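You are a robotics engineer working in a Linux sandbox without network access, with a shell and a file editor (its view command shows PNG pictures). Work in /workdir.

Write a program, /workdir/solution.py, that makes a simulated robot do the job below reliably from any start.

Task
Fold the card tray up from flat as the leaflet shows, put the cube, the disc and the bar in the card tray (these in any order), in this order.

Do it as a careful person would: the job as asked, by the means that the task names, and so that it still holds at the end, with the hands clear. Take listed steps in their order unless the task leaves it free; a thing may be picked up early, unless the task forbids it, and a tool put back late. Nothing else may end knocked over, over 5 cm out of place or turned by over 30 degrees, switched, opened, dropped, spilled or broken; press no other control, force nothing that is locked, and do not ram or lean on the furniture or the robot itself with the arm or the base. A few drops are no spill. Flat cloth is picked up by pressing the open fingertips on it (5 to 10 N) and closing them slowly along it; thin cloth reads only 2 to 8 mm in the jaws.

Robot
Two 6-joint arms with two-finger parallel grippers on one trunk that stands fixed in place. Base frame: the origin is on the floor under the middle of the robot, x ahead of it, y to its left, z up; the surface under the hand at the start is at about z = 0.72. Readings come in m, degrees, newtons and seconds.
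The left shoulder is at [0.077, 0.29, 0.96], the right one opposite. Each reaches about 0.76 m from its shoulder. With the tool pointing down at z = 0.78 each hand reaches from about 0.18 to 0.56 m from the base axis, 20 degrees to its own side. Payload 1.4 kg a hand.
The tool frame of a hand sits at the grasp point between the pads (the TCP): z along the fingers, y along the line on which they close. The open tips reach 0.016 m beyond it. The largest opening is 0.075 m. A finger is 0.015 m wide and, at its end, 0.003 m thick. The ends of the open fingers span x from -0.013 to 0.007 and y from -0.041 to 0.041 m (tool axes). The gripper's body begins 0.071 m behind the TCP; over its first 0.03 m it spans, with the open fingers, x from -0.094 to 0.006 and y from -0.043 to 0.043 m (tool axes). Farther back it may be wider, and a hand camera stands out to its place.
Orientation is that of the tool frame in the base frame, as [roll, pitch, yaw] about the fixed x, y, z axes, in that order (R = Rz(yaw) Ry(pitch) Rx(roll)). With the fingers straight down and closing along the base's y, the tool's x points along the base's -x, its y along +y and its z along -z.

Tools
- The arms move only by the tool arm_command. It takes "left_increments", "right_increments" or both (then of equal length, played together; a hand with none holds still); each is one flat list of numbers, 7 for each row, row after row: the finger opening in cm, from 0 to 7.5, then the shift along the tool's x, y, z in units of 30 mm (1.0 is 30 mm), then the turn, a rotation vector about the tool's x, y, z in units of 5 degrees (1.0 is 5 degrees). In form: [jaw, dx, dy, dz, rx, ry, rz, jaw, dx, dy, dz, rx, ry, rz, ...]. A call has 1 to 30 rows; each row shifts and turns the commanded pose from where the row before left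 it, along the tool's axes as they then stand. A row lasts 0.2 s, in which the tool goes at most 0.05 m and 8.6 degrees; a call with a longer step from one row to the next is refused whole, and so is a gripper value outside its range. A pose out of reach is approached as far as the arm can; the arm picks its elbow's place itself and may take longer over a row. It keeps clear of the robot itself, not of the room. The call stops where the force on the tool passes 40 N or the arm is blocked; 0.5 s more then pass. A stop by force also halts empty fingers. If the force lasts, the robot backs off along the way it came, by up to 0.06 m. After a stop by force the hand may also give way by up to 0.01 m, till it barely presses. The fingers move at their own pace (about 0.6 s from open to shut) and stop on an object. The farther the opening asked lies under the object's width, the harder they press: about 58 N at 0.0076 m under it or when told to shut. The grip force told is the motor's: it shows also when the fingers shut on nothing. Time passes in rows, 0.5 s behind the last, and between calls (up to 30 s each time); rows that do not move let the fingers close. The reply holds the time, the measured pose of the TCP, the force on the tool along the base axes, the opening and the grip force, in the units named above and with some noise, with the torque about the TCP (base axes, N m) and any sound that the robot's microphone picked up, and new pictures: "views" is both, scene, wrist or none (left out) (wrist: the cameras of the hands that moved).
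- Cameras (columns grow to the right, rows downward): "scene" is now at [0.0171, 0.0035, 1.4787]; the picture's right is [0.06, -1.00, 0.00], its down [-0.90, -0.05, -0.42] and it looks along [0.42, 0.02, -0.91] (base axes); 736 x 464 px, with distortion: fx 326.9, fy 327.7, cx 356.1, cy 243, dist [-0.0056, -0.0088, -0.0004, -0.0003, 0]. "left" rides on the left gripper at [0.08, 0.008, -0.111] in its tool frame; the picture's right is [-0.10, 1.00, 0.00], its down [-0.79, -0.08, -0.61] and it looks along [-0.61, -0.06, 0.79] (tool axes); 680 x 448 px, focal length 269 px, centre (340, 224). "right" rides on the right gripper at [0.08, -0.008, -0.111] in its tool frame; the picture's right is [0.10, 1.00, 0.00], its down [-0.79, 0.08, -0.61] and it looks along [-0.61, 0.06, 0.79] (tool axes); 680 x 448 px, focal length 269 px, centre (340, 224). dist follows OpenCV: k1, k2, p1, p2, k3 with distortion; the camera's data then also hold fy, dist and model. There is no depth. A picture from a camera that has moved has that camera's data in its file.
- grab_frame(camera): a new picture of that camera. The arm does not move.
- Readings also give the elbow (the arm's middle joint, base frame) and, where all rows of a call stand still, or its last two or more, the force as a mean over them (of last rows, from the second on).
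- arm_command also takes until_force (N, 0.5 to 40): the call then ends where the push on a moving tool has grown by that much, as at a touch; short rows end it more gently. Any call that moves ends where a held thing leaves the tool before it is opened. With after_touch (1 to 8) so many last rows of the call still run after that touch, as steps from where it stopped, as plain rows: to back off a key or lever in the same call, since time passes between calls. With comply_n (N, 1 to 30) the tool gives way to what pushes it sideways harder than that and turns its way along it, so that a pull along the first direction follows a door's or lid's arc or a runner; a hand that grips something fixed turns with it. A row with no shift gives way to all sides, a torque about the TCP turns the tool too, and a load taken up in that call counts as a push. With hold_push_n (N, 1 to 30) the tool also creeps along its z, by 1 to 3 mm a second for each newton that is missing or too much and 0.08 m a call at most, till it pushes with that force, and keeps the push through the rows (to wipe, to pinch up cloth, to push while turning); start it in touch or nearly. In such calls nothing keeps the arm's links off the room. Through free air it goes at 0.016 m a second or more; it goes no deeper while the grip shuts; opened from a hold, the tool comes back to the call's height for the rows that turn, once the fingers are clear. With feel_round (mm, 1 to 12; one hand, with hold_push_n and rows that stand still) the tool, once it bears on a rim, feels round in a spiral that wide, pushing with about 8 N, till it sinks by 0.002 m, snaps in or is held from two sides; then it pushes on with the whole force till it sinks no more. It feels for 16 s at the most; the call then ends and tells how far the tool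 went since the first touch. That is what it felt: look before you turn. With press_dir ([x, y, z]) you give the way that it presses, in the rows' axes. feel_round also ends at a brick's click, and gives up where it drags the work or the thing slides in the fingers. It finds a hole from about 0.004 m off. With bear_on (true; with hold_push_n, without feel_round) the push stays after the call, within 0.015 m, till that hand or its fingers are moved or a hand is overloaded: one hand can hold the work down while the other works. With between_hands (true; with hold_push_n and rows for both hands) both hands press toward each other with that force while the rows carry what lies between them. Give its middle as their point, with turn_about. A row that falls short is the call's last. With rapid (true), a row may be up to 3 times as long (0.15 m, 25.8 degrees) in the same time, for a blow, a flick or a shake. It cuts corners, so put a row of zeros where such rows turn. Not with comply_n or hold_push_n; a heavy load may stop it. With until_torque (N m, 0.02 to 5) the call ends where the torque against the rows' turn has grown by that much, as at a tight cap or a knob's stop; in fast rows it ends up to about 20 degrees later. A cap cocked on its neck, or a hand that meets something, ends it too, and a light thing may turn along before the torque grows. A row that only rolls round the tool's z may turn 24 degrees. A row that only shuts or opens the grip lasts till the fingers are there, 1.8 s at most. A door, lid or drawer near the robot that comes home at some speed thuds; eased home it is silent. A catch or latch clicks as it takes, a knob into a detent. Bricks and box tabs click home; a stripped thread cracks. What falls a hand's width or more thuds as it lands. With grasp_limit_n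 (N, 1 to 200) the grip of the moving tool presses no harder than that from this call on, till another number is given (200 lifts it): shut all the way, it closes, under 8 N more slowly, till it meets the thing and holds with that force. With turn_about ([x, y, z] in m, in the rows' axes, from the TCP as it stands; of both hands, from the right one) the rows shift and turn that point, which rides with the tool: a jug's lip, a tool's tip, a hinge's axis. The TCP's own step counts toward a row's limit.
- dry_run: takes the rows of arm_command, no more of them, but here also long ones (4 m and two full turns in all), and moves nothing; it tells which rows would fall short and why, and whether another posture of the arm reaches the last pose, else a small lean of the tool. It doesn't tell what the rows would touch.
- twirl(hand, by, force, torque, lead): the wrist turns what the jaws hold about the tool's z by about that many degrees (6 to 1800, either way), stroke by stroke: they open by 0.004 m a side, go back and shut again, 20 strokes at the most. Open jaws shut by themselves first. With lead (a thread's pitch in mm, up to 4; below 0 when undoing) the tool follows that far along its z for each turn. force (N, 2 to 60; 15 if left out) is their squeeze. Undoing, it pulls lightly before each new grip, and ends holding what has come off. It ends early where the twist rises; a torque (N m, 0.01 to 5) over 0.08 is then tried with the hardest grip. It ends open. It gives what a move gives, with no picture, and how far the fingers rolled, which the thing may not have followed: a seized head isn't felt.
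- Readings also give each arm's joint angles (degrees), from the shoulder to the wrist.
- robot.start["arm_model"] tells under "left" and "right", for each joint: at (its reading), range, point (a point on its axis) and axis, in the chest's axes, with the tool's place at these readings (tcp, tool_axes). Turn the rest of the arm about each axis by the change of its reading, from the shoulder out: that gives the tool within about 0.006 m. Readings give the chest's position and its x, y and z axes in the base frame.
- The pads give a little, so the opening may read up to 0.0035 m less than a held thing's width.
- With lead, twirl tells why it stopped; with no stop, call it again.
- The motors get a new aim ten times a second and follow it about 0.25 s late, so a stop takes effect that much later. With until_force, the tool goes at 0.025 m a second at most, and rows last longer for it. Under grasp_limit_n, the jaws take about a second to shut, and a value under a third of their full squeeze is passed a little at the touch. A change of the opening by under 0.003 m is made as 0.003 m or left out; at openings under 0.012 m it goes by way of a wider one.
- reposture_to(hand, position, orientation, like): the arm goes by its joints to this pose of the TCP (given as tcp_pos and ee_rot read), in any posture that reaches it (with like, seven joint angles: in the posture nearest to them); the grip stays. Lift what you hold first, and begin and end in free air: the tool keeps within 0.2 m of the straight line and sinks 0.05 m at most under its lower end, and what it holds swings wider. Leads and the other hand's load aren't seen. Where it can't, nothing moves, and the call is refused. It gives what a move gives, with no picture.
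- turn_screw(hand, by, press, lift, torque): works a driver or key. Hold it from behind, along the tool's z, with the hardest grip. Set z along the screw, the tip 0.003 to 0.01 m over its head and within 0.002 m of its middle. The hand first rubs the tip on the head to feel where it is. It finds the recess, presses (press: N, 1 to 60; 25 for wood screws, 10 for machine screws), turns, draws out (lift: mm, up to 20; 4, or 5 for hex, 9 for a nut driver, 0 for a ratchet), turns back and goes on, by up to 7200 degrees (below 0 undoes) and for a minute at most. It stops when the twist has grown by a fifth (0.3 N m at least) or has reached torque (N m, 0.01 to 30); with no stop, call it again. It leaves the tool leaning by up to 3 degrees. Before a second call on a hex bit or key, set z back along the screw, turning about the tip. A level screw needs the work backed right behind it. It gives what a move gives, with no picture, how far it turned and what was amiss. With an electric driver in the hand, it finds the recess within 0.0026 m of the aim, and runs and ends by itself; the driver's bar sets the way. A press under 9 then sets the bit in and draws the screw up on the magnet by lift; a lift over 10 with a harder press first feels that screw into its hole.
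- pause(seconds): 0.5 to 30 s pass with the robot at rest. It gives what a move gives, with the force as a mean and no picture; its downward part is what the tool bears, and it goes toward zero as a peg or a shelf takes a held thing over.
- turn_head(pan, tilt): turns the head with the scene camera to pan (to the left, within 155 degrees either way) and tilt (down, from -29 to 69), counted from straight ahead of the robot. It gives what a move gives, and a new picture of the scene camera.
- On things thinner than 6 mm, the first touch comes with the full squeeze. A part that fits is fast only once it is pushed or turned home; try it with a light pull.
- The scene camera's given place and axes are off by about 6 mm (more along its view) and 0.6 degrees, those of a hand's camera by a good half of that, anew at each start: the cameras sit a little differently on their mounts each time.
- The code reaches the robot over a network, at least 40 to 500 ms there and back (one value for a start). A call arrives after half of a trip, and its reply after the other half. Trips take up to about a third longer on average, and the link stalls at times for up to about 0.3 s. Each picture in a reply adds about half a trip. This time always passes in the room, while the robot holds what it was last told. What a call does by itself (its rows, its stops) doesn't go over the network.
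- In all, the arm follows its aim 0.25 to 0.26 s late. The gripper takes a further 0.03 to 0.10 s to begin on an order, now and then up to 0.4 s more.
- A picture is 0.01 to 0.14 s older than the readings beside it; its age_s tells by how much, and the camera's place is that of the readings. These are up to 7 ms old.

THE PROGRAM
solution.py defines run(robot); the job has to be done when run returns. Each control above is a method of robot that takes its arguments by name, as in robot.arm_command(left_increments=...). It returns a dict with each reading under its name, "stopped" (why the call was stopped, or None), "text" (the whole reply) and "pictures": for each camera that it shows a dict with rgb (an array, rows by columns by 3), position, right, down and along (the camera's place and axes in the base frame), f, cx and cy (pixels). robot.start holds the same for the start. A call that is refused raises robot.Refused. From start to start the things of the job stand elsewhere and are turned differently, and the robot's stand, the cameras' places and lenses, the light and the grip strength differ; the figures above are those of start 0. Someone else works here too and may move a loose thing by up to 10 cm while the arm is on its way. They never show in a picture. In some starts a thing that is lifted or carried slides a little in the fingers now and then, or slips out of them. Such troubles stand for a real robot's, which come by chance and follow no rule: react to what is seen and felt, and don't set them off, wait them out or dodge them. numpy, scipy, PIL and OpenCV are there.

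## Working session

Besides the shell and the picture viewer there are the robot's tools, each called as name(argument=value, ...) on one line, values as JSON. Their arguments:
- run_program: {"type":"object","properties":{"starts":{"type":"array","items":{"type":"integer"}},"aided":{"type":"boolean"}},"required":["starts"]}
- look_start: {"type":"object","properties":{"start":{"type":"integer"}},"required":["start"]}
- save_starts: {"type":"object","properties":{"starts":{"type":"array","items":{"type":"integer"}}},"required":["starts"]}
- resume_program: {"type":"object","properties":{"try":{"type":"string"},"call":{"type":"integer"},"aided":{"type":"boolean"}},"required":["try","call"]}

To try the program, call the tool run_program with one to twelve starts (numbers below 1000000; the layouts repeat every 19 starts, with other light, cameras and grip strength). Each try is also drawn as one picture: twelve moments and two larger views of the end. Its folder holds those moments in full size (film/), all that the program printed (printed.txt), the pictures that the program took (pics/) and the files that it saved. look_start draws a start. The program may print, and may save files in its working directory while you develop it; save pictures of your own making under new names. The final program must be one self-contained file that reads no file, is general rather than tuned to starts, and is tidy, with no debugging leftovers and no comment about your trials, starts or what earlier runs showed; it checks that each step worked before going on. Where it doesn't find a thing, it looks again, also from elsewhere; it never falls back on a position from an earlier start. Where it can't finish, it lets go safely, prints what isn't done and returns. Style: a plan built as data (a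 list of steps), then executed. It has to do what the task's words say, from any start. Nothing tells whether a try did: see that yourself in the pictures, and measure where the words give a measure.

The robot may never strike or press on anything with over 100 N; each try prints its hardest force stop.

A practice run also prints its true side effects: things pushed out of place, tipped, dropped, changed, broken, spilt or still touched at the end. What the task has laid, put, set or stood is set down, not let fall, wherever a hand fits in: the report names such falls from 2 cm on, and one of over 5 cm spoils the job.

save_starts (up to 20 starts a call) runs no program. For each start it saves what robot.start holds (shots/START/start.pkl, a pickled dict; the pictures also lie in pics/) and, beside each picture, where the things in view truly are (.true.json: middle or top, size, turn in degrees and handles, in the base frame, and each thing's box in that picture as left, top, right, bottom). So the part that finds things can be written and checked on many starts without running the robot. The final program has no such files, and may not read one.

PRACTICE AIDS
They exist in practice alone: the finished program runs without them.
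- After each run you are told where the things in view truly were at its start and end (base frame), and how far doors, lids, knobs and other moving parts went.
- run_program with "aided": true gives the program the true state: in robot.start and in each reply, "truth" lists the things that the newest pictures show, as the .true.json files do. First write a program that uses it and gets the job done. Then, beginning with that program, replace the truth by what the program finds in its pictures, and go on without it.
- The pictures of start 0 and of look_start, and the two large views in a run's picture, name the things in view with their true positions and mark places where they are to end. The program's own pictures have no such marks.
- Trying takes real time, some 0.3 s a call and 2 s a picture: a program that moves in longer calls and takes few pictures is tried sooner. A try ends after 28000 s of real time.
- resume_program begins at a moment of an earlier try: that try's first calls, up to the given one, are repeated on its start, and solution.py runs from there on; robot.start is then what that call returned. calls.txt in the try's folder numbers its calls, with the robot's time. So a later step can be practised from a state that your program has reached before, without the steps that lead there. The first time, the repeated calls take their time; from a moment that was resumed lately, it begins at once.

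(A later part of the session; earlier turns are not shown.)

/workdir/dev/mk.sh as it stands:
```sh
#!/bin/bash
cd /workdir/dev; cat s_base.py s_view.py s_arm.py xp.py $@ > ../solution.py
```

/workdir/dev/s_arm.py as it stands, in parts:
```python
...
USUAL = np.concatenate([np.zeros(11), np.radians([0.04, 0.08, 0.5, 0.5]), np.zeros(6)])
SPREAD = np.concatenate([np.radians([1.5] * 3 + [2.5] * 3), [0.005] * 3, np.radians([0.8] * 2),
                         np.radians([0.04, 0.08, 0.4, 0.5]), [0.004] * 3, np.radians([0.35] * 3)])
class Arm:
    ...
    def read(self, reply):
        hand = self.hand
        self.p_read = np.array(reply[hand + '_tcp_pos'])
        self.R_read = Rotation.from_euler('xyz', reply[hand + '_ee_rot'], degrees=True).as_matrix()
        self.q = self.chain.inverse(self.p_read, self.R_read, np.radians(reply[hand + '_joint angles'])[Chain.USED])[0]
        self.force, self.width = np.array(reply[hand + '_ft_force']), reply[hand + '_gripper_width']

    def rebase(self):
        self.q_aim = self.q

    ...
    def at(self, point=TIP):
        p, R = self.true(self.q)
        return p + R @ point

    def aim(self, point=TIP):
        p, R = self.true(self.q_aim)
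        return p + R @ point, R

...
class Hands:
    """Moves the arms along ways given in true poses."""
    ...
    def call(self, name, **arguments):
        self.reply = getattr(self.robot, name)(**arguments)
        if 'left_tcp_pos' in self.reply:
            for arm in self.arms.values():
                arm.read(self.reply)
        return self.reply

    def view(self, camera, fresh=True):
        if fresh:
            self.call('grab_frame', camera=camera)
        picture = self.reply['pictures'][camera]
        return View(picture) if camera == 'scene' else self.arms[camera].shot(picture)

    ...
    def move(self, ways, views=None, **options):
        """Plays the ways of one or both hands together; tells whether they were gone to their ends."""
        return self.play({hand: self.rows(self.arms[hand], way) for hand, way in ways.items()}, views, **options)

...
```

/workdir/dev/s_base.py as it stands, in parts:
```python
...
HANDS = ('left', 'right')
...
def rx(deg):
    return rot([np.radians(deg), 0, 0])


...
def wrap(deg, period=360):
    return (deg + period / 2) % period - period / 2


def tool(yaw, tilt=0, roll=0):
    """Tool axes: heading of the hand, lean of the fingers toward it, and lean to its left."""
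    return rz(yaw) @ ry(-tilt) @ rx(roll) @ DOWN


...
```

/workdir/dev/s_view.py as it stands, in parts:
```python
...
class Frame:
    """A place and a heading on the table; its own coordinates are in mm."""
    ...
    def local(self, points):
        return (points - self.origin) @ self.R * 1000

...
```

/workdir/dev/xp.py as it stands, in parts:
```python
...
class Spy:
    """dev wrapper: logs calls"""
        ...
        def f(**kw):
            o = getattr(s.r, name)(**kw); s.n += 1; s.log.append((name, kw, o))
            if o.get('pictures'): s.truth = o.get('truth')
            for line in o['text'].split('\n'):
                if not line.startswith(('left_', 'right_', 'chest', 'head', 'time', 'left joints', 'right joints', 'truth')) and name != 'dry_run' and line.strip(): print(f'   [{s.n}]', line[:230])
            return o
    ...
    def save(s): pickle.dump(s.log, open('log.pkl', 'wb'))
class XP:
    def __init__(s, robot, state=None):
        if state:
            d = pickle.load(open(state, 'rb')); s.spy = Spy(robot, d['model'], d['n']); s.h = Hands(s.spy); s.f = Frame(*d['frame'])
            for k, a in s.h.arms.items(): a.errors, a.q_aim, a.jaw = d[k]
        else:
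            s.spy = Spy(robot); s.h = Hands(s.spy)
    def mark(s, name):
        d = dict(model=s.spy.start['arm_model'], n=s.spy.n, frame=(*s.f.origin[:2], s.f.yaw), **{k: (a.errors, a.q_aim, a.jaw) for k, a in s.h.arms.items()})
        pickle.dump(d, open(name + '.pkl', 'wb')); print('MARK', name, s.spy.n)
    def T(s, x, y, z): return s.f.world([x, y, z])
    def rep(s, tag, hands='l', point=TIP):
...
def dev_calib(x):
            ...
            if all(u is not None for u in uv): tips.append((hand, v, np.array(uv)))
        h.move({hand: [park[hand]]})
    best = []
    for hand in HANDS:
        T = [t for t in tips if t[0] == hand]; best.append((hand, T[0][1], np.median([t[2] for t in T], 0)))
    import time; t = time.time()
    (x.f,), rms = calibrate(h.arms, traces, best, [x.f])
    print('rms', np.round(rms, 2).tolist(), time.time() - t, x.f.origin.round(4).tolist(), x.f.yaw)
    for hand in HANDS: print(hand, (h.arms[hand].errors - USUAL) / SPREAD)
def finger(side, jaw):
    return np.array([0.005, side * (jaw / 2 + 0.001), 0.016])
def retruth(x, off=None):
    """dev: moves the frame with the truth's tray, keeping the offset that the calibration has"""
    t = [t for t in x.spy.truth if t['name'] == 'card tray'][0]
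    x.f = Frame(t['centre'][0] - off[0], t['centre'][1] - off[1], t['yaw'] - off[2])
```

resume_program(try="014_start10", call=17, aided=true)

```text
start 10: the program ran to its end; ended at 85 s after 10 calls; force stops 1, the hardest at 40 N; side effects: none; picture: runs/019_start10/film.png
truly, at the start (base frame, m): card tray middle [0.384, -0.102, 0.721], turned -132.0 degrees; cube middle [0.686, -0.085, 0.736], turned 31.0 degrees; card tray inside top [0.387, -0.105, 0.723], turned -132.0 degrees; disc middle [0.667, 0.176, 0.73], turned -100.0 degrees; bar middle [0.578, 0.119, 0.729], turned -167.0 degrees; card tray left front ear middle [0.402, 0.047, 0.721], turned to 0.0 degrees (shut 90.0, open 0.0); card tray right outer wall middle [0.3, -0.195, 0.721], turned to 0.0 degrees (shut 90.0, open 0.0); card tray right front ear middle [0.238, -0.134, 0.721], turned to 0.0 degrees (shut 90.0, open 0.0); card tray right wall top middle [0.28, -0.217, 0.721], turned to 0.0 degrees (shut 90.0, open 0.0); card tray right inner wall middle [0.261, -0.239, 0.721], turned to 0.0 degrees (shut 90.0, open 0.0); card tray front wall middle [0.319, -0.043, 0.721], turned to 0.0 degrees (shut 90.0, open 0.0); card tray right back ear middle [0.367, -0.251, 0.721], turned to 0.0 degrees (shut 90.0, open 0.0); card tray back wall middle [0.45, -0.161, 0.721], turned to 0.0 degrees (shut 90.0, open 0.0); card tray left outer wall middle [0.468, -0.009, 0.721], turned to 0.0 degrees (shut 90.0, open 0.0); card tray left wall top middle [0.488, 0.013, 0.721], turned to 0.0 degrees (shut 90.0, open 0.0); card tray left inner wall middle [0.508, 0.035, 0.721], turned to 0.0 degrees (shut 90.0, open 0.0)
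truly, at the end (base frame, m): card tray middle [0.388, -0.107, 0.721], turned -132.0 degrees; cube middle [0.686, -0.085, 0.736], turned 31.0 degrees; card tray inside top [0.391, -0.109, 0.723], turned -132.0 degrees; disc middle [0.667, 0.176, 0.73], turned -100.0 degrees; bar middle [0.578, 0.119, 0.729], turned -167.0 degrees; card tray back wall middle [0.453, -0.165, 0.724], turned to 5.8 degrees (shut 90.0, open 0.0); card tray right outer wall middle [0.305, -0.2, 0.722], turned to 0.0 degrees (shut 90.0, open 0.0); card tray right back ear middle [0.371, -0.255, 0.724], turned to 0.0 degrees (shut 90.0, open 0.0); card tray front wall middle [0.322, -0.048, 0.722], turned to 0.0 degrees (shut 90.0, open 0.0); card tray right wall top middle [0.285, -0.222, 0.722], turned to 0.0 degrees (shut 90.0, open 0.0); card tray left outer wall middle [0.471, -0.013, 0.722], turned to 0.1 degrees (shut 90.0, open 0.0); card tray left back ear middle [0.533, -0.073, 0.724], turned to 0.0 degrees (shut 90.0, open 0.0); card tray right front ear middle [0.242, -0.14, 0.722], turned to 0.1 degrees (shut 90.0, open 0.0); card tray right inner wall middle [0.265, -0.244, 0.722], turned to -0.0 degrees (shut 90.0, open 0.0); card tray left wall top middle [0.491, 0.009, 0.722], turned to 0.0 degrees (shut 90.0, open 0.0); card tray left front ear middle [0.404, 0.042, 0.722], turned to 0.0 degrees (shut 90.0, open 0.0)
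truly, parts that move: card tray left front ear turns from 90 (shut) to 0 (open) degrees: 0 at the start, 0 to 0 on the way, 0 at the end; card tray right outer wall turns from 90 (shut) to 0 (open) degrees: 0 at the start, 0 to 0.3 on the way, 0 at the end; card tray right front ear turns from 90 (shut) to 0 (open) degrees: 0 at the start, 0 to 0.1 on the way, 0.1 at the end; card tray right wall top turns from 90 (shut) to 0 (open) degrees: 0 at the start, 0 to 0 on the way, 0 at the end; card tray right inner wall turns from 90 (shut) to 0 (open) degrees: 0 at the start, 0 to 0 on the way, -0 at the end; card tray front wall turns from 90 (shut) to 0 (open) degrees: 0 at the start, 0 to 0 on the way, 0 at the end; card tray right back ear turns from 90 (shut) to 0 (open) degrees: 0 at the start, 0 to 0 on the way, 0 at the end; card tray back wall turns from 90 (shut) to 0 (open) degrees: 0 at the start, 0 to 19.9 on the way, 5.8 at the end
 18 press: r aim [20. 48. -4.] at [20.9 48.8  1.6] F [ 3.1 -2.1  7.1]
outer [ 21.3 122.7  -1.7]
 19 near: r aim [20.  52.  -4.2] at [21.1 52.6  1.5] F [-1.8  0.7  8.1]
 20 press: r aim [ 20.   52.  -20.8] at [24.6 51.5 -2.6] F [-4.2 -1.4 29.6]
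 21 shut: r aim [ 20.   52.8 -20.9] at [24.5 52.4 -3.2] F [-1.6  1.  30.3] |  tray [-3.8  6.4  1. ] -132 0
outer [ 24.9 116.6  -6.6] 0.0623 14.5
 22 roll 4: r aim [ 20.   53.  -20.8] at [24.6 51.1 -4. ] F [-3.4  3.6 29.8] | bw=7 tray [-3.8  6.4  1. ] -132 0
   outer [ 24.5 114.9  -0.5] 0.0619 15.4 [-11.3  -1.3  -1.6]
 23 roll 8: r aim [ 20.   53.2 -22.5] at [26.  50.9 -5.5] F [-3.1  1.3 31.7] | bw=12 tray [-3.8  6.4  1. ] -132 0
   outer [ 25.7 114.    2.5] 0.0616 15.4 [-12.3  -0.4  -1.9]
 24 roll 14: r aim [ 20.   53.5 -23.5] at [27.2 53.1 -5.9] F [-3.4 -1.2 33.9] | bw=20 tray [-3.8  6.4  1. ] -132 0
   outer [ 26.9 114.2   9.1] 0.0609 15.9 [-12.6   0.8  -2.4]
 25 roll 20: r aim [ 20.   58.4 -22. ] at [27.1 56.1 -5.5] F [ 0.6 -8.4 33.4] | bw=6 tray [-3.8  6.4  1. ] -132 0
   outer [ 25.8 105.4  12.1] 0.0504 0.0 [-8.5  1.9 -0.2]
   [26] stops so far: 1, the hardest at 40 N
   [26] stopped in row 5 (right hand): the force on the tool passed its limit at 40 N (the readings are from after the stop); the commanded pose is now the measured one
 26 roll 30: r aim [22.4 66.6  0.5] at [22.4 66.6  0.5] F [ 0.8 -8.8 20.8] | bw=6 tray [-3.3 16.3  1. ] -132 0
   outer [21.2 92.5 14.8] 0.0276 0.1 [-3.6 -0.5  0.5]
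   [27] stops so far: 1, the hardest at 40 N
 27 off: r aim [16.7 48.1 55.4] at [17.6 48.8 52.6] F [-0.5 -0.  -3.8] | bw=6 tray [-2.9  9.9  1. ] -132 0
```

```bash
cd /workdir/dev; cat > e12.py <<'E'
def pinch(x, hand, side, s, xt, head, tilt=0, force=26, grip=10, rolls=(4, 10, 16, 22, 30, 40, 50, 60), lead=4):
    """side: +1 back wall, -1 front wall; s: tool side of the inner finger"""
    h = x.h; a = h.arms[hand]; k = hand[0]; T = x.T
    Rf = lambda r: x.f.R @ rx(side * r) @ tool(head, tilt)
    jaw = 0.068; pt = finger(s, jaw); y = side * 52; z = -4
    h.move({hand: [dict(p=T(xt, y, 40), R=Rf(-3), jaw=jaw, point=pt), dict(p=T(xt, y, 9), step=.01, rest=2), dict(p=T(xt, y, z), step=.003, rest=2)]})
    h.move({hand: [dict(jaw=0.060, rows=3, rest=2)]})
    pt2 = finger(s, 0.060); y = x.f.local(a.aim(pt2)[0])[1]
    z -= (force - a.force[2]) / 1.4
    h.move({hand: [dict(p=T(xt, y, z), point=pt2, step=.003, rest=2)]})
    h.move({hand: [dict(jaw=0, rows=3, rest=4)]}, grasp_limit_n=grip); x.rep('shut', k, finger(s, a.width))
    print('outer', x.f.local(a.at(finger(-s, a.width))), a.width, h.reply[hand + '_grip_force'])
    pt2 = finger(s, a.width); y = x.f.local(a.aim(pt2)[0])[1] - side * lead; w0 = a.width
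    for r in rolls:
        h.move({hand: [dict(p=T(xt, y, z), point=pt2, R=Rf(r), rows=4, rest=1)]}, views='wrist'); x.rep(f'roll {r}', k, finger(s, a.width))
        print('   outer', x.f.local(a.at(finger(-s, a.width))), a.width, h.reply[hand + '_grip_force'], x.f.R.T @ h.reply[hand + '_wrist_torque'] * 10)
        if a.width < w0 - 0.01: break
        z -= np.clip((force - a.force[2]) / 2, -3, 3)
    h.move({hand: [dict(p=T(xt, y, 0), point=pt2, jaw=0.075, rows=3), dict(p=T(xt, side * 20, 40), point=pt2)]}, views='wrist'); x.rep('off', k)
def run(robot):
    x = XP(robot, '/workdir/runs/014_start10/cal.pkl'); h = x.h
    try:
        pinch(x, 'right', 1, 1, 20, 180, force=32, grip=28)
    finally:
        x.spy.save()
E
./mk.sh e12.py
```

```text
(no output)
```

resume_program(try="014_start10", call=17, aided=true)

```text
start 10: the program ran to its end; ended at 92 s after 13 calls; force stops 0; side effects: none; picture: runs/020_start10/film.png
truly, at the start (base frame, m): card tray middle [0.384, -0.102, 0.721], turned -132.0 degrees; cube middle [0.686, -0.085, 0.736], turned 31.0 degrees; card tray inside top [0.387, -0.105, 0.723], turned -132.0 degrees; disc middle [0.667, 0.176, 0.73], turned -100.0 degrees; bar middle [0.578, 0.119, 0.729], turned -167.0 degrees; card tray left front ear middle [0.402, 0.047, 0.721], turned to 0.0 degrees (shut 90.0, open 0.0); card tray right outer wall middle [0.3, -0.195, 0.721], turned to 0.0 degrees (shut 90.0, open 0.0); card tray right front ear middle [0.238, -0.134, 0.721], turned to 0.0 degrees (shut 90.0, open 0.0); card tray right wall top middle [0.28, -0.217, 0.721], turned to 0.0 degrees (shut 90.0, open 0.0); card tray right inner wall middle [0.261, -0.239, 0.721], turned to 0.0 degrees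 (shut 90.0, open 0.0); card tray front wall middle [0.319, -0.043, 0.721], turned to 0.0 degrees (shut 90.0, open 0.0); card tray right back ear middle [0.367, -0.251, 0.721], turned to 0.0 degrees (shut 90.0, open 0.0); card tray back wall middle [0.45, -0.161, 0.721], turned to 0.0 degrees (shut 90.0, open 0.0); card tray left outer wall middle [0.468, -0.009, 0.721], turned to 0.0 degrees (shut 90.0, open 0.0); card tray left wall top middle [0.488, 0.013, 0.721], turned to 0.0 degrees (shut 90.0, open 0.0); card tray left inner wall middle [0.508, 0.035, 0.721], turned to 0.0 degrees (shut 90.0, open 0.0)
truly, at the end (base frame, m): card tray middle [0.377, -0.098, 0.721], turned -129.0 degrees; cube middle [0.686, -0.085, 0.736], turned 31.0 degrees; card tray inside top [0.38, -0.101, 0.723], turned -129.0 degrees; disc middle [0.667, 0.176, 0.73], turned -100.0 degrees; bar middle [0.578, 0.119, 0.729], turned -167.0 degrees; card tray back wall middle [0.443, -0.152, 0.734], turned to 27.1 degrees (shut 90.0, open 0.0); card tray right outer wall middle [0.298, -0.195, 0.722], turned to 0.0 degrees (shut 90.0, open 0.0); card tray right back ear middle [0.365, -0.246, 0.733], turned to 0.0 degrees (shut 90.0, open 0.0); card tray front wall middle [0.309, -0.043, 0.722], turned to 0.1 degrees (shut 90.0, open 0.0); card tray right wall top middle [0.279, -0.219, 0.722], turned to -0.0 degrees (shut 90.0, open 0.0); card tray left outer wall middle [0.456, -0.002, 0.722], turned to 0.0 degrees (shut 90.0, open 0.0); card tray left back ear middle [0.519, -0.057, 0.733], turned to 0.0 degrees (shut 90.0, open 0.0); card tray right front ear middle [0.233, -0.138, 0.722], turned to 0.1 degrees (shut 90.0, open 0.0); card tray right inner wall middle [0.261,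 -0.241, 0.722], turned to -0.0 degrees (shut 90.0, open 0.0); card tray left wall top middle [0.475, 0.022, 0.722], turned to -0.0 degrees (shut 90.0, open 0.0); card tray left front ear middle [0.387, 0.051, 0.722], turned to 0.1 degrees (shut 90.0, open 0.0)
truly, parts that move: card tray left front ear turns from 90 (shut) to 0 (open) degrees: 0 at the start, 0 to 0.1 on the way, 0.1 at the end; card tray right outer wall turns from 90 (shut) to 0 (open) degrees: 0 at the start, 0 to 0.2 on the way, 0 at the end; card tray right front ear turns from 90 (shut) to 0 (open) degrees: 0 at the start, 0 to 0.1 on the way, 0.1 at the end; card tray right wall top turns from 90 (shut) to 0 (open) degrees: 0 at the start, 0 to 0 on the way, -0 at the end; card tray right inner wall turns from 90 (shut) to 0 (open) degrees: 0 at the start, 0 to 0 on the way, -0 at the end; card tray front wall turns from 90 (shut) to 0 (open) degrees: 0 at the start, 0 to 0.1 on the way, 0.1 at the end; card tray right back ear turns from 90 (shut) to 0 (open) degrees: 0 at the start, 0 to 0 on the way, 0 at the end; card tray back wall turns from 90 (shut) to 0 (open) degrees: 0 at the start, 0 to 60.1 on the way, 27.1 at the end
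 21 shut: r aim [ 20.   59.2 -21.2] at [23.5 59.  -3.2] F [-2.   3.  30.2]
outer [ 23.3 114.5  -6.2] 0.0536 25.1
 22 roll 4: r aim [ 20.   55.4 -21. ] at [24.1 58.3 -3.6] F [-3.1  2.4 29.4] | bw=8 tray [-3.9  5.   1. ] -132 0
   outer [ 23.8 113.3   0.5] 0.0532 24.4 [-9.5 -0.5 -1.1]
 23 roll 10: r aim [ 20.  57. -22.] at [25.5 61.1 -5.4] F [ 0.6  0.  30.1] | bw=15 tray [-3.9  5.   1. ] -132 0
   outer [ 24.7 112.1   4.7] 0.05 24.1 [-9.9  0.7 -1.5]
 24 roll 16: r aim [ 20.   56.9 -22.8] at [26.7 62.9 -5.7] F [-1.6 -0.9 31.7] | bw=22 tray [-3.9  5.   1. ] -132 0
   outer [ 26.1 112.4  10.3] 0.05 24.1 [-10.2   1.4  -2.5]
 25 roll 22: r aim [ 20.   57.6 -22.4] at [26.4 64.9 -4.1] F [-0.9 -3.2 30.7] | bw=28 tray [-3.9  5.   1. ] -132 0
   outer [ 25.3 110.6  16.8] 0.0483 26.1 [-9.5  1.3 -3. ]
 26 roll 30: r aim [ 20.   57.5 -22.7] at [25.7 65.4 -3.1] F [-1.2 -9.1 30.7] | bw=37 tray [-3.1  5.7  1. ] -132 0
   outer [ 24.5 107.5  24.5] 0.0483 26.3 [-9.6  2.  -3.2]
 27 roll 40: r aim [ 20.   57.2 -23. ] at [21.8 69.9 -0.2] F [-1.1 -8.2 24.7] | bw=49 tray [-1.5  9.9  1. ] -130 0
   outer [ 19.8 105.2  35.6] 0.0483 26.1 [-6.8  0.6 -0.4]
 28 roll 50: r aim [ 20.   57.8 -24.6] at [21.4 72.3  2.4] F [ 1.9 -5.8 21.2] | bw=60 low=1 tray [-1.4 11.3  1. ] -129 0
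   outer [19.1 98.  42.3] 0.0455 23.8 [-4.9  1.8 -0.3]
   [29] stopped in row 5 (right hand): the held thing left the tool; the commanded pose is now the measured one
 29 roll 60: r aim [19.9 73.5  4.5] at [19.9 73.5  4.5] F [1.7 0.5 0.2] | bw=27 low=1 tray [-1.3 12.7  1. ] -129 0
   outer [19.9 74.4  6.3] 0.0 0.0 [-0.7  0.7  0.1]
 30 off: r aim [17.7 32.6 64.8] at [15.2 34.8 65.3] F [-1.   0.5 -3.7] | bw=27 tray [-2.2 -4.3  1. ] -129 0
```

```bash
cd /workdir/dev; python - <<'E'
s=open('xp.py').read()
s=s.replace("s.spy = Spy(robot, d['model'], d['n']); s.h = Hands(s.spy); s.f = Frame(*d['frame'])","s.spy = Spy(robot, d['model'], d['n']); s.h = Hands(s.spy); s.f = Frame(*d['frame']); s.off = d.get('off')")
s=s.replace("d = dict(model=","d = dict(off=getattr(s, 'off', None), model=")
s=s.replace("def retruth(x, off=None):","def retruth(x):\n    off = x.off")
s=s.replace("""t += f" tray {s.f.local(np.array(x['centre']))} {x['yaw']:.0f} {x['tilt']}\"""","""t += f" tray {s.f.local(np.array(x['centre']) - (*s.off[:2], 0))} {wrap(x['yaw'] - s.f.yaw):.0f} {x['tilt']}\"""")
s=s.replace("    for hand in HANDS: print(hand, (h.arms[hand].errors - USUAL) / SPREAD)","""    t = [t for t in x.spy.start['truth'] if t['name'] == 'card tray'][0]
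    x.off = np.array([*(t['centre'][:2] - x.f.origin[:2]), 0])""")
open('xp.py','w').write(s)
s=open('e12.py').read()
open('e12.py','w').write(s[:s.index('def run(')])
E
cat > e13.py <<'E'
def run(robot):
    x = XP(robot, '/workdir/runs/014_start10/cal.pkl'); h = x.h; T = x.T; x.off = np.array([0.0053, 0.0005, 0])
    try:
        pinch(x, 'right', 1, 1, 20, 180, force=32, grip=28, rolls=(10, 22, 40, 50))
        retruth(x); x.mark('half')
        h.move({'right': [dict(p=T(70, 90, 70), R=x.f.R @ tool(180, 10))]})
        h.move({'left': [dict(p=T(-50, -40, 60), R=x.f.R @ rx(20) @ tool(20, 15), jaw=0), dict(p=T(-50, -40, 10), step=.01), dict(p=T(-50, -40, -4), step=.003, rest=2)]}); x.rep('hold')
        pt = finger(-1, .05)
        W = lambda a, r=38, o=2: T(60, 61.5 + r * np.cos(np.radians(a)) + o * np.sin(np.radians(a)), 1.5 + r * np.sin(np.radians(a)) - o * np.cos(np.radians(a)))
        Rw = lambda a: x.f.R @ rx(-np.clip(70 - 0.6 * a, 10, 50)) @ tool(180, 15)
        h.move({'right': [dict(p=T(60, 135, 40), R=Rw(20), point=pt, jaw=.05), dict(p=T(60, 125, 7), step=.01), dict(p=T(60, 100, 8), step=.005)]}, views='wrist'); x.rep('under', 'r', pt)
        last = 20
        for top, back in ((60, 60), (90, 30), (120, 40), (150, 60), (175, 70)):
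            h.move({'right': [dict(p=W(a), R=Rw(a), point=pt, step=.01) for a in np.arange(last, top + 1, 5)] + [dict(rest=2)]}, views='wrist'); x.rep(f'up {top}', 'r', pt)
            last = back
            if back < top: h.move({'right': [dict(p=W(a), R=Rw(a), point=pt, step=.01) for a in np.arange(top, last - 1, -10)] + [dict(rest=2)]}, views='wrist'); x.rep(f'back {last}', 'r', pt)
        x.mark('up')
    finally:
        x.spy.save()
E
./mk.sh e12.py e13.py
```

```text
(no output)
```

resume_program(try="014_start10", call=17, aided=true)

```text
start 10: the program crashed; ended at 90 s after 10 calls; force stops 0; side effects: lab tray is still touched; picture: runs/021_start10/film.png
truly, at the start (base frame, m): card tray middle [0.384, -0.102, 0.721], turned -132.0 degrees; cube middle [0.686, -0.085, 0.736], turned 31.0 degrees; card tray inside top [0.387, -0.105, 0.723], turned -132.0 degrees; disc middle [0.667, 0.176, 0.73], turned -100.0 degrees; bar middle [0.578, 0.119, 0.729], turned -167.0 degrees; card tray left front ear middle [0.402, 0.047, 0.721], turned to 0.0 degrees (shut 90.0, open 0.0); card tray right outer wall middle [0.3, -0.195, 0.721], turned to 0.0 degrees (shut 90.0, open 0.0); card tray right front ear middle [0.238, -0.134, 0.721], turned to 0.0 degrees (shut 90.0, open 0.0); card tray right wall top middle [0.28, -0.217, 0.721], turned to 0.0 degrees (shut 90.0, open 0.0); card tray right inner wall middle [0.261, -0.239, 0.721], turned to 0.0 degrees (shut 90.0, open 0.0); card tray front wall middle [0.319, -0.043, 0.721], turned to 0.0 degrees (shut 90.0, open 0.0); card tray right back ear middle [0.367, -0.251, 0.721], turned to 0.0 degrees (shut 90.0, open 0.0); card tray back wall middle [0.45, -0.161,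 0.721], turned to 0.0 degrees (shut 90.0, open 0.0); card tray left outer wall middle [0.468, -0.009, 0.721], turned to 0.0 degrees (shut 90.0, open 0.0); card tray left wall top middle [0.488, 0.013, 0.721], turned to 0.0 degrees (shut 90.0, open 0.0); card tray left inner wall middle [0.508, 0.035, 0.721], turned to 0.0 degrees (shut 90.0, open 0.0)
truly, at the end (base frame, m): card tray middle [0.372, -0.1, 0.721], turned -126.0 degrees; cube middle [0.686, -0.085, 0.736], turned 31.0 degrees; card tray inside top [0.375, -0.102, 0.723], turned -126.0 degrees; disc middle [0.667, 0.176, 0.73], turned -100.0 degrees; bar middle [0.578, 0.119, 0.729], turned -167.0 degrees; card tray front wall middle [0.301, -0.048, 0.722], turned to 0.0 degrees (shut 90.0, open 0.0); card tray left front ear middle [0.374, 0.05, 0.722], turned to 0.0 degrees (shut 90.0, open 0.0); card tray left outer wall middle [0.445, 0.001, 0.722], turned to 0.6 degrees (shut 90.0, open 0.0); card tray right back ear middle [0.37, -0.249, 0.727], turned to 0.2 degrees (shut 90.0, open 0.0); card tray back wall middle [0.443, -0.151, 0.727], turned to 12.1 degrees (shut 90.0, open 0.0); card tray left wall top middle [0.463, 0.026, 0.722], turned to -0.0 degrees (shut 90.0, open 0.0); card tray right outer wall middle [0.298, -0.201, 0.722], turned to 0.4 degrees (shut 90.0, open 0.0); card tray left inner wall middle [0.48, 0.049, 0.722], turned to -0.0 degrees (shut 90.0, open 0.0); card tray right wall top middle [0.281, -0.225, 0.722], turned to 0.0 degrees (shut 90.0, open 0.0); card tray left back ear middle [0.513, -0.052, 0.727], turned to 0.0 degrees (shut 90.0, open 0.0); card tray right inner wall middle [0.264, -0.249, 0.722], turned to 0.0 degrees (shut 90.0, open 0.0)
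truly, parts that move: card tray left front ear turns from 90 (shut) to 0 (open) degrees: 0 at the start, 0 to 0 on the way, 0 at the end; card tray right outer wall turns from 90 (shut) to 0 (open) degrees: 0 at the start, 0 to 1.3 on the way, 0.4 at the end; card tray right front ear turns from 90 (shut) to 0 (open) degrees: 0 at the start, 0 to 0 on the way, -0 at the end; card tray right wall top turns from 90 (shut) to 0 (open) degrees: 0 at the start, 0 to 0 on the way, 0 at the end; card tray right inner wall turns from 90 (shut) to 0 (open) degrees: 0 at the start, 0 to 0 on the way, 0 at the end; card tray front wall turns from 90 (shut) to 0 (open) degrees: 0 at the start, 0 to 0 on the way, 0 at the end; card tray right back ear turns from 90 (shut) to 0 (open) degrees: 0 at the start, 0 to 0.2 on the way, 0.2 at the end; card tray back wall turns from 90 (shut) to 0 (open) degrees: 0 at the start, 0 to 28.4 on the way, 12.1 at the end
 21 shut: r aim [ 20.   59.2 -21.2] at [23.6 58.9 -3.3] F [-2.   3.  30.2]
outer [ 23.4 114.4  -6.3] 0.0536 25.2
 22 roll 10: r aim [ 20.   57.  -20.7] at [24.9 62.  -3.6] F [-0.1 -0.8 29.2] | bw=15 tray [0.1 1.4 1. ] 0 0
   outer [ 24.2 113.    6.5] 0.05 26.7 [-9.3  1.2 -1.6]
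 23 roll 22: r aim [ 20.   57.8 -21.3] at [26.4 65.  -3.5] F [-1.2 -4.6 30.7] | bw=28 tray [0.1 1.4 1. ] 0 0
   outer [ 25.4 110.3  17.5] 0.0479 26.3 [-10.    0.6  -2.7]
 24 roll 40: r aim [20.  75.7 -5.8] at [20.3 81.2  3.1] F [0.6 1.1 6.4] | bw=12 low=1 row=1 tray [ 0.6 11.3  6. ] 1 4
   outer [20.3 82.7  4.5] 0.0 0.0 [ 0.7 -0.5  0.1]
 25 off: r aim [18.  41.3 57.9] at [17.  43.7 57. ] F [-0.8  1.9 -3.1] | bw=12 low=1 row=1 tray [  5.7 -12.3   1. ] 6 0
MARK half 25
 27 hold: l aim [-50. -40.  -4.] at [-52.4 -40.9  -0.2] F [-1.1 -3.5 13.2]
Traceback (most recent call last):
  File "solution.py", line 537, in run
    h.move({'right': [dict(p=T(60, 135, 40), R=Rw(20), point=pt, jaw=.05), dict(p=T(60, 125, 7), step=.01), dict(p=T(60, 100, 8), step=.005)]}, views='wrist'); x.rep('under', 'r', pt)
    ~~~~~~^^^^^^^^^^^^^^^^^^^^^^^^^^^^^^^^^^^^^^^^^^^^^^^^^^^^^^^^^^^^^^^^^^^^^^^^^^^^^^^^^^^^^^^^^^^^^^^^^^^^^^^^^^^^^^^^^^^^^^^^^^^^^^^^^^^^^^^^^^^^^^^^^^^^
  File "solution.py", line 406, in move
    return self.play({hand: self.rows(self.arms[hand], way) for hand, way in ways.items()}, views, **options)
                            ~~~~~~~~~^^^^^^^^^^^^^^^^^^^^^^
  File "solution.py", line 398, in rows
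    raise Trouble(f'the {arm.hand} hand cannot reach {np.round(tcp, 3)}')
<run_path>.Trouble: the right hand cannot reach [ 0.4 -0.2  0.8]
```

```bash
cd /workdir/dev; cat > e13.py <<'E'
def run(robot):
    x = XP(robot, '/workdir/runs/014_start10/cal.pkl'); h = x.h; T = x.T; x.off = np.array([0.0053, 0.0005, 0])
    try:
        x.spy.n = 29; h.arms['right'].rebase(); h.arms['right'].jaw = 0
        h.move({'right': [dict(p=T(20, 70, 70), jaw=.05), dict(p=T(70, 90, 70), R=x.f.R @ tool(180, 20))]}, views='scene', grasp_limit_n=200)
        retruth(x)
        h.move({'left': [dict(p=T(-50, -40, 60), R=x.f.R @ rx(20) @ tool(20, 15), jaw=0), dict(p=T(-50, -40, 10), step=.01), dict(p=T(-50, -40, -9), step=.003, rest=2)]}); x.rep('hold')
        pt = finger(-1, .05)
        W = lambda a, r=36, o=2: T(60, 61.5 + r * np.cos(np.radians(a)) + o * np.sin(np.radians(a)), 1.5 + r * np.sin(np.radians(a)) - o * np.cos(np.radians(a)))
        Rw = lambda a: x.f.R @ rx(-np.clip(55 - 0.5 * a, 10, 40)) @ tool(180, 35)
        h.move({'right': [dict(p=T(60, 135, 40), R=Rw(20), point=pt, jaw=.05), dict(p=T(60, 125, 7), step=.01), dict(p=T(60, 97, 8), step=.005)]}, views='wrist'); x.rep('under', 'r', pt)
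        last = 20
        for top, back in ((60, 60), (90, 30), (120, 40), (150, 60), (175, 70)):
            h.move({'right': [dict(p=W(a), R=Rw(a), point=pt, step=.01) for a in np.arange(last, top + 1, 5)] + [dict(rest=2)]}, views='wrist'); x.rep(f'up {top}', 'r', pt)
            last = back
            if back < top: h.move({'right': [dict(p=W(a), R=Rw(a), point=pt, step=.01) for a in np.arange(top, last - 1, -10)] + [dict(rest=2)]}, views='wrist'); x.rep(f'back {last}', 'r', pt)
        x.mark('up')
    finally:
        x.spy.save()
E
./mk.sh e12.py e13.py
```

```text
(no output)
```

resume_program(try="020_start10", call=29, aided=true)

```text
start 10: the program ran to its end; ended at 141 s after 12 calls; force stops 0; side effects: lab tray is still touched; lab tray back is still touched; picture: runs/022_start10/film.png
truly, at the start (base frame, m): card tray middle [0.384, -0.102, 0.721], turned -132.0 degrees; cube middle [0.686, -0.085, 0.736], turned 31.0 degrees; card tray inside top [0.387, -0.105, 0.723], turned -132.0 degrees; disc middle [0.667, 0.176, 0.73], turned -100.0 degrees; bar middle [0.578, 0.119, 0.729], turned -167.0 degrees; card tray left front ear middle [0.402, 0.047, 0.721], turned to 0.0 degrees (shut 90.0, open 0.0); card tray right outer wall middle [0.3, -0.195, 0.721], turned to 0.0 degrees (shut 90.0, open 0.0); card tray right front ear middle [0.238, -0.134, 0.721], turned to 0.0 degrees (shut 90.0, open 0.0); card tray right wall top middle [0.28, -0.217, 0.721], turned to 0.0 degrees (shut 90.0, open 0.0); card tray right inner wall middle [0.261, -0.239, 0.721], turned to 0.0 degrees (shut 90.0, open 0.0); card tray front wall middle [0.319, -0.043, 0.721], turned to 0.0 degrees (shut 90.0, open 0.0); card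 tray right back ear middle [0.367, -0.251, 0.721], turned to 0.0 degrees (shut 90.0, open 0.0); card tray back wall middle [0.45, -0.161, 0.721], turned to 0.0 degrees (shut 90.0, open 0.0); card tray left outer wall middle [0.468, -0.009, 0.721], turned to 0.0 degrees (shut 90.0, open 0.0); card tray left wall top middle [0.488, 0.013, 0.721], turned to 0.0 degrees (shut 90.0, open 0.0); card tray left inner wall middle [0.508, 0.035, 0.721], turned to 0.0 degrees (shut 90.0, open 0.0)
truly, at the end (base frame, m): card tray middle [0.375, -0.112, 0.721], turned -140.0 degrees; cube middle [0.686, -0.085, 0.736], turned 31.0 degrees; card tray inside top [0.378, -0.115, 0.723], turned -140.0 degrees; disc middle [0.667, 0.176, 0.73], turned -100.0 degrees; bar middle [0.578, 0.119, 0.729], turned -167.0 degrees; card tray back wall middle [0.425, -0.171, 0.743], turned to 55.4 degrees (shut 90.0, open 0.0); card tray front wall middle [0.319, -0.045, 0.722], turned to 1.2 degrees (shut 90.0, open 0.0); card tray left front ear middle [0.413, 0.033, 0.722], turned to 0.1 degrees (shut 90.0, open 0.0); card tray left outer wall middle [0.471, -0.032, 0.722], turned to 0.1 degrees (shut 90.0, open 0.0); card tray right back ear middle [0.331, -0.249, 0.742], turned to 0.0 degrees (shut 90.0, open 0.0); card tray left wall top middle [0.494, -0.013, 0.722], turned to -0.0 degrees (shut 90.0, open 0.0); card tray right outer wall middle [0.28, -0.193, 0.722], turned to 0.2 degrees (shut 90.0, open 0.0); card tray left back ear middle [0.518, -0.092, 0.742], turned to 0.0 degrees (shut 90.0, open 0.0); card tray left inner wall middle [0.516, 0.006, 0.722], turned to -0.0 degrees (shut 90.0, open 0.0); card tray right wall top middle [0.257, -0.212, 0.722], turned to -0.0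 degrees (shut 90.0, open 0.0); card tray right inner wall middle [0.235, -0.231, 0.722], turned to -0.0 degrees (shut 90.0, open 0.0)
truly, parts that move: card tray left front ear turns from 90 (shut) to 0 (open) degrees: 0 at the start, 0 to 0.1 on the way, 0.1 at the end; card tray right outer wall turns from 90 (shut) to 0 (open) degrees: 0 at the start, 0 to 0.2 on the way, 0.2 at the end; card tray right front ear turns from 90 (shut) to 0 (open) degrees: 0 at the start, 0 to 0 on the way, 0 at the end; card tray right wall top turns from 90 (shut) to 0 (open) degrees: 0 at the start, 0 to 0 on the way, -0 at the end; card tray right inner wall turns from 90 (shut) to 0 (open) degrees: 0 at the start, 0 to 0 on the way, -0 at the end; card tray front wall turns from 90 (shut) to 0 (open) degrees: 0 at the start, 0 to 2.3 on the way, 1.2 at the end; card tray right back ear turns from 90 (shut) to 0 (open) degrees: 0 at the start, 0 to 0 on the way, 0 at the end; card tray back wall turns from 90 (shut) to 0 (open) degrees: 0 at the start, 0 to 95.9 on the way, 55.4 at the end
 31 hold: l aim [-50. -40.  -9.] at [-54.9 -36.5  -0.3] F [-1.6 -9.3 18.3]
 32 under: r aim [60. 97.  8.] at [63.3 99.4  7.1] F [-0.5  5.7 -4.5] | bw=28 low=1 tray [0.3 2.8 1. ] 0 0
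 33 up 60: r aim [60.  81.2 31.7] at [62.1 86.6 31.3] F [-1.8  6.9 -5.2] | bw=59 fw=2 low=1 tray [0.4 4.2 3. ] 0 1
 34 up 90: r aim [60.  63.5 37.5] at [62.3 71.6 38.8] F [-2.5  6.6 -6. ] | bw=80 fw=2 low=1 tray [1.1 3.4 4. ] 0 2
 35 back 30: r aim [60.  93.7 17.8] at [60.1 98.9 20.4] F [ 1.9 -4.8  1.5] | bw=40 fw=1 low=1 tray [0.4 4.2 1. ] 0 0
 36 up 120: r aim [60.  45.2 33.7] at [63.8 61.3 34.7] F [ 0.7  7.4 -1.9] | bw=87 fw=1 tray [4.4 1.  1. ] -3 0
 37 back 40: r aim [60.  90.4 23.1] at [60.8 92.6 26.2] F [ 2.3 -4.9  3.6] | bw=47 fw=1 tray [3.7 1.7 1. ] -3 0
 38 up 150: r aim [60.  31.3 21.2] at [55.3 54.3 28.2] F [3.7 5.2 6.9] | bw=96 fw=1 tray [5.  0.2 1. ] -5 0
 39 back 60: r aim [60.  81.2 31.7] at [58.7 87.2 34.6] F [ 1.9 -3.   1.7] | bw=54 fw=1 tray [ 6.3 -1.4  1. ] -6 0
 40 up 175: r aim [60.  25.8  6.6] at [50.1 53.3 17.1] F [3.2 6.6 7.4] | bw=95 fw=1 tray [ 6.3 -1.4  1. ] -6 0
 41 back 70: r aim [60.  72.8 35.8] at [60.2 79.2 38.3] F [ 1.8 -2.9  1.7] | bw=55 fw=1 tray [ 9.9 -7.4  1. ] -11 0
MARK up 41
```

```bash
cd /workdir/dev; cat > e14.py <<'E'
def run(robot):
    x = XP(robot, '/workdir/runs/022_start10/up.pkl'); h = x.h; T = x.T
    try:
        h.move({'right': [dict(p=T(60, 100, 90))], 'left': [dict(p=T(-50, -40, 40)), dict(p=T(-100, -120, 150))]}, views='scene')
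        retruth(x)
        W = lambda a, r=20, o=0: T(10, 61.5 + r * np.cos(np.radians(a)) + o * np.sin(np.radians(a)), 1.5 + r * np.sin(np.radians(a)) - o * np.cos(np.radians(a)))
        Rw = lambda a: x.f.R @ rx(a - 90) @ tool(180, 20)
        h.move({'right': [dict(p=W(60, 80), R=Rw(60), jaw=.03), dict(p=W(60), step=.01, rest=1), dict(jaw=0, rows=4)]}, views='wrist'); x.rep('grip', 'r')
        x.mark('grip')
        last = 60
        for top in (90, 110, 125, 140, 150):
            h.move({'right': [dict(p=W(a, 18), R=Rw(a), step=.01) for a in np.arange(last, top + 1, 5)] + [dict(rest=2)]}, views='wrist'); x.rep(f'up {top}', 'r')
            print(x.f.R.T @ h.reply['right_wrist_torque'] * 10, h.arms['right'].width)
            last = top
        h.move({'right': [dict(p=W(a, 18), R=Rw(a), step=.01) for a in np.arange(last, 89, -5)] + [dict(jaw=.04, rows=4)]}, views='both'); x.rep('open', 'r')
        x.mark('up')
    finally:
        x.spy.save()
E
./mk.sh e12.py e14.py
```

```text
(no output)
```

resume_program(try="022_start10", call=41, aided=true)

```text
start 10: the program ran to its end; ended at 164 s after 8 calls; force stops 0; side effects: lab tray back is still touched; picture: runs/023_start10/film.png
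truly, at the start (base frame, m): card tray middle [0.384, -0.102, 0.721], turned -132.0 degrees; cube middle [0.686, -0.085, 0.736], turned 31.0 degrees; card tray inside top [0.387, -0.105, 0.723], turned -132.0 degrees; disc middle [0.667, 0.176, 0.73], turned -100.0 degrees; bar middle [0.578, 0.119, 0.729], turned -167.0 degrees; card tray left front ear middle [0.402, 0.047, 0.721], turned to 0.0 degrees (shut 90.0, open 0.0); card tray right outer wall middle [0.3, -0.195, 0.721], turned to 0.0 degrees (shut 90.0, open 0.0); card tray right front ear middle [0.238, -0.134, 0.721], turned to 0.0 degrees (shut 90.0, open 0.0); card tray right wall top middle [0.28, -0.217, 0.721], turned to 0.0 degrees (shut 90.0, open 0.0); card tray right inner wall middle [0.261, -0.239, 0.721], turned to 0.0 degrees (shut 90.0, open 0.0); card tray front wall middle [0.319, -0.043, 0.721], turned to 0.0 degrees (shut 90.0, open 0.0); card tray right back ear middle [0.367, -0.251, 0.721], turned to 0.0 degrees (shut 90.0, open 0.0); card tray back wall middle [0.45, -0.161, 0.721], turned to 0.0 degrees (shut 90.0, open 0.0); card tray left outer wall middle [0.468, -0.009, 0.721], turned to 0.0 degrees (shut 90.0, open 0.0); card tray left wall top middle [0.488, 0.013, 0.721], turned to 0.0 degrees (shut 90.0, open 0.0); card tray left inner wall middle [0.508, 0.035, 0.721], turned to 0.0 degrees (shut 90.0, open 0.0)
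truly, at the end (base frame, m): card tray middle [0.388, -0.118, 0.721], turned -142.0 degrees; cube middle [0.686, -0.085, 0.736], turned 31.0 degrees; card tray inside top [0.391, -0.121, 0.723], turned -142.0 degrees; disc middle [0.667, 0.176, 0.73], turned -100.0 degrees; bar middle [0.578, 0.119, 0.729], turned -167.0 degrees; card tray back wall middle [0.428, -0.169, 0.748], turned to 82.6 degrees (shut 90.0, open 0.0); card tray right back ear middle [0.335, -0.248, 0.746], turned to -8.5 degrees (shut 90.0, open 0.0); card tray right outer wall middle [0.29, -0.196, 0.722], turned to 0.1 degrees (shut 90.0, open 0.0); card tray left back ear middle [0.526, -0.097, 0.746], turned to -8.5 degrees (shut 90.0, open 0.0); card tray front wall middle [0.334, -0.049, 0.722], turned to 1.2 degrees (shut 90.0, open 0.0); card tray right wall top middle [0.267, -0.214, 0.722], turned to 0.0 degrees (shut 90.0, open 0.0); card tray left outer wall middle [0.486, -0.041, 0.722], turned to 0.1 degrees (shut 90.0, open 0.0); card tray right front ear middle [0.239, -0.126, 0.722], turned to 0.2 degrees (shut 90.0, open 0.0); card tray right inner wall middle [0.243, -0.232, 0.722], turned to -0.0 degrees (shut 90.0, open 0.0); card tray left front ear middle [0.43, 0.025, 0.722], turned to 0.1 degrees (shut 90.0, open 0.0); card tray left wall top middle [0.51, -0.022, 0.722], turned to 0.0 degrees (shut 90.0, open 0.0)
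truly, parts that move: card tray left front ear turns from 90 (shut) to 0 (open) degrees: 0 at the start, 0 to 0.1 on the way, 0.1 at the end; card tray right outer wall turns from 90 (shut) to 0 (open) degrees: 0 at the start, 0 to 0.2 on the way, 0.1 at the end; card tray right front ear turns from 90 (shut) to 0 (open) degrees: 0 at the start, 0 to 0.2 on the way, 0.2 at the end; card tray right wall top turns from 90 (shut) to 0 (open) degrees: 0 at the start, 0 to 0 on the way, 0 at the end; card tray right inner wall turns from 90 (shut) to 0 (open) degrees: 0 at the start, 0 to 0 on the way, -0 at the end; card tray front wall turns from 90 (shut) to 0 (open) degrees: 0 at the start, 0 to 2.3 on the way, 1.2 at the end; card tray right back ear turns from 90 (shut) to 0 (open) degrees: 0 at the start, -20.7 to 0 on the way, -8.5 at the end; card tray back wall turns from 90 (shut) to 0 (open) degrees: 0 at the start, 0 to 146.9 on the way, 82.6 at the end
 43 grip: r aim [10.  71.5 18.8] at [10.2 70.4 23. ] F [-0.4  1.7  3.8] | bw=60 fw=1 tray [ 0.4 -4.2  1. ] 0 0
MARK grip 43
 44 up 90: r aim [10.  61.5 19.5] at [10.2 50.9 25.6] F [ 3.1 -0.7 15.5] | bw=87 fw=1 tray [  1.1 -12.7   1. ] 1 0
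[-3.5  4.6  0.9] 0.0021
 45 up 110: r aim [10.  55.3 18.4] at [ 8.  53.5 23.8] F [ 2.9 -4.9 16. ] | bw=110 fw=1 tray [-3.5 -1.   1. ] 1 0
[-1.7 -3.8 -0.7] 0.0021
 46 up 125: r aim [10.  51.2 16.2] at [ 6.9 52.6 21.3] F [ 1.6 -1.1  5.9] | bw=126 fw=1 tray [-3.3  5.4  1. ] 1 0
[-1.  -2.1 -0.3] 0.0021
 47 up 140: r aim [10.  47.7 13.1] at [ 6.  47.  16.7] F [-0.1 -2.3  5.7] | bw=140 fw=1 lbe=-6 rbe=-6 tray [-3.3  5.4  1. ] 0 0
[-2.9 -2.4 -1. ] 0.0021
 48 up 150: r aim [10.  45.9 10.5] at [ 5.8 45.1 17.6] F [-1.5 -2.8  8.4] | bw=147 fw=2 lbe=-21 rbe=-21 tray [-4.1  6.   4. ] 0 2
[-6.5 -3.1 -2.2] 0.0024
 49 open: r aim [10.  61.5 19.5] at [ 8.  64.  23.3] F [ 5.  -2.4  2.1] | bw=83 fw=1 lbe=-8 rbe=-8 tray [-6.1 13.   1. ] -2 0
MARK up 49
```

```bash
cd /workdir/dev
cat > e14.py <<'E'
def angle(x, name): return [t['now'] for t in x.spy.truth if t['name'] == 'card tray ' + name][0]
def run(robot):
    x = XP(robot, '/workdir/runs/023_start10/grip.pkl'); h = x.h; T = x.T
    try:
        W = lambda a, r=20, o=0: T(10, 61.5 + r * np.cos(np.radians(a)) + o * np.sin(np.radians(a)), 1.5 + r * np.sin(np.radians(a)) - o * np.cos(np.radians(a)))
        Rw = lambda a: x.f.R @ rx(a - 90) @ tool(180, 20)
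        last = 60
        for top, dwell in ((120, 0), (120, 30), (120, 0), (135, 0)):
            h.move({'right': [dict(p=W(a, 21), R=Rw(a), step=.01) for a in np.arange(last, top + 1, 5)] + [dict(rest=2)]}, views='wrist'); x.rep(f'up {top}', 'r')
            if dwell: h.call('pause', seconds=dwell)
            h.move({'right': [dict(p=W(a, 22), R=Rw(a), step=.01) for a in np.arange(top, 89, -5)] + [dict(jaw=.06, rows=4), dict(p=W(90, 70))]}, views='wrist'); x.rep('open', 'r')
            h.call('pause', seconds=20); h.view('right'); x.rep('later', 'r'); retruth(x)
            last = angle(x, 'back wall')
            h.move({'right': [dict(p=W(last, 80), R=Rw(last), jaw=.03), dict(p=W(last), step=.01, rest=1), dict(jaw=0, rows=4)]})
    finally:
        x.spy.save()
E
./mk.sh e12.py e14.py
```

```text
(no output)
```

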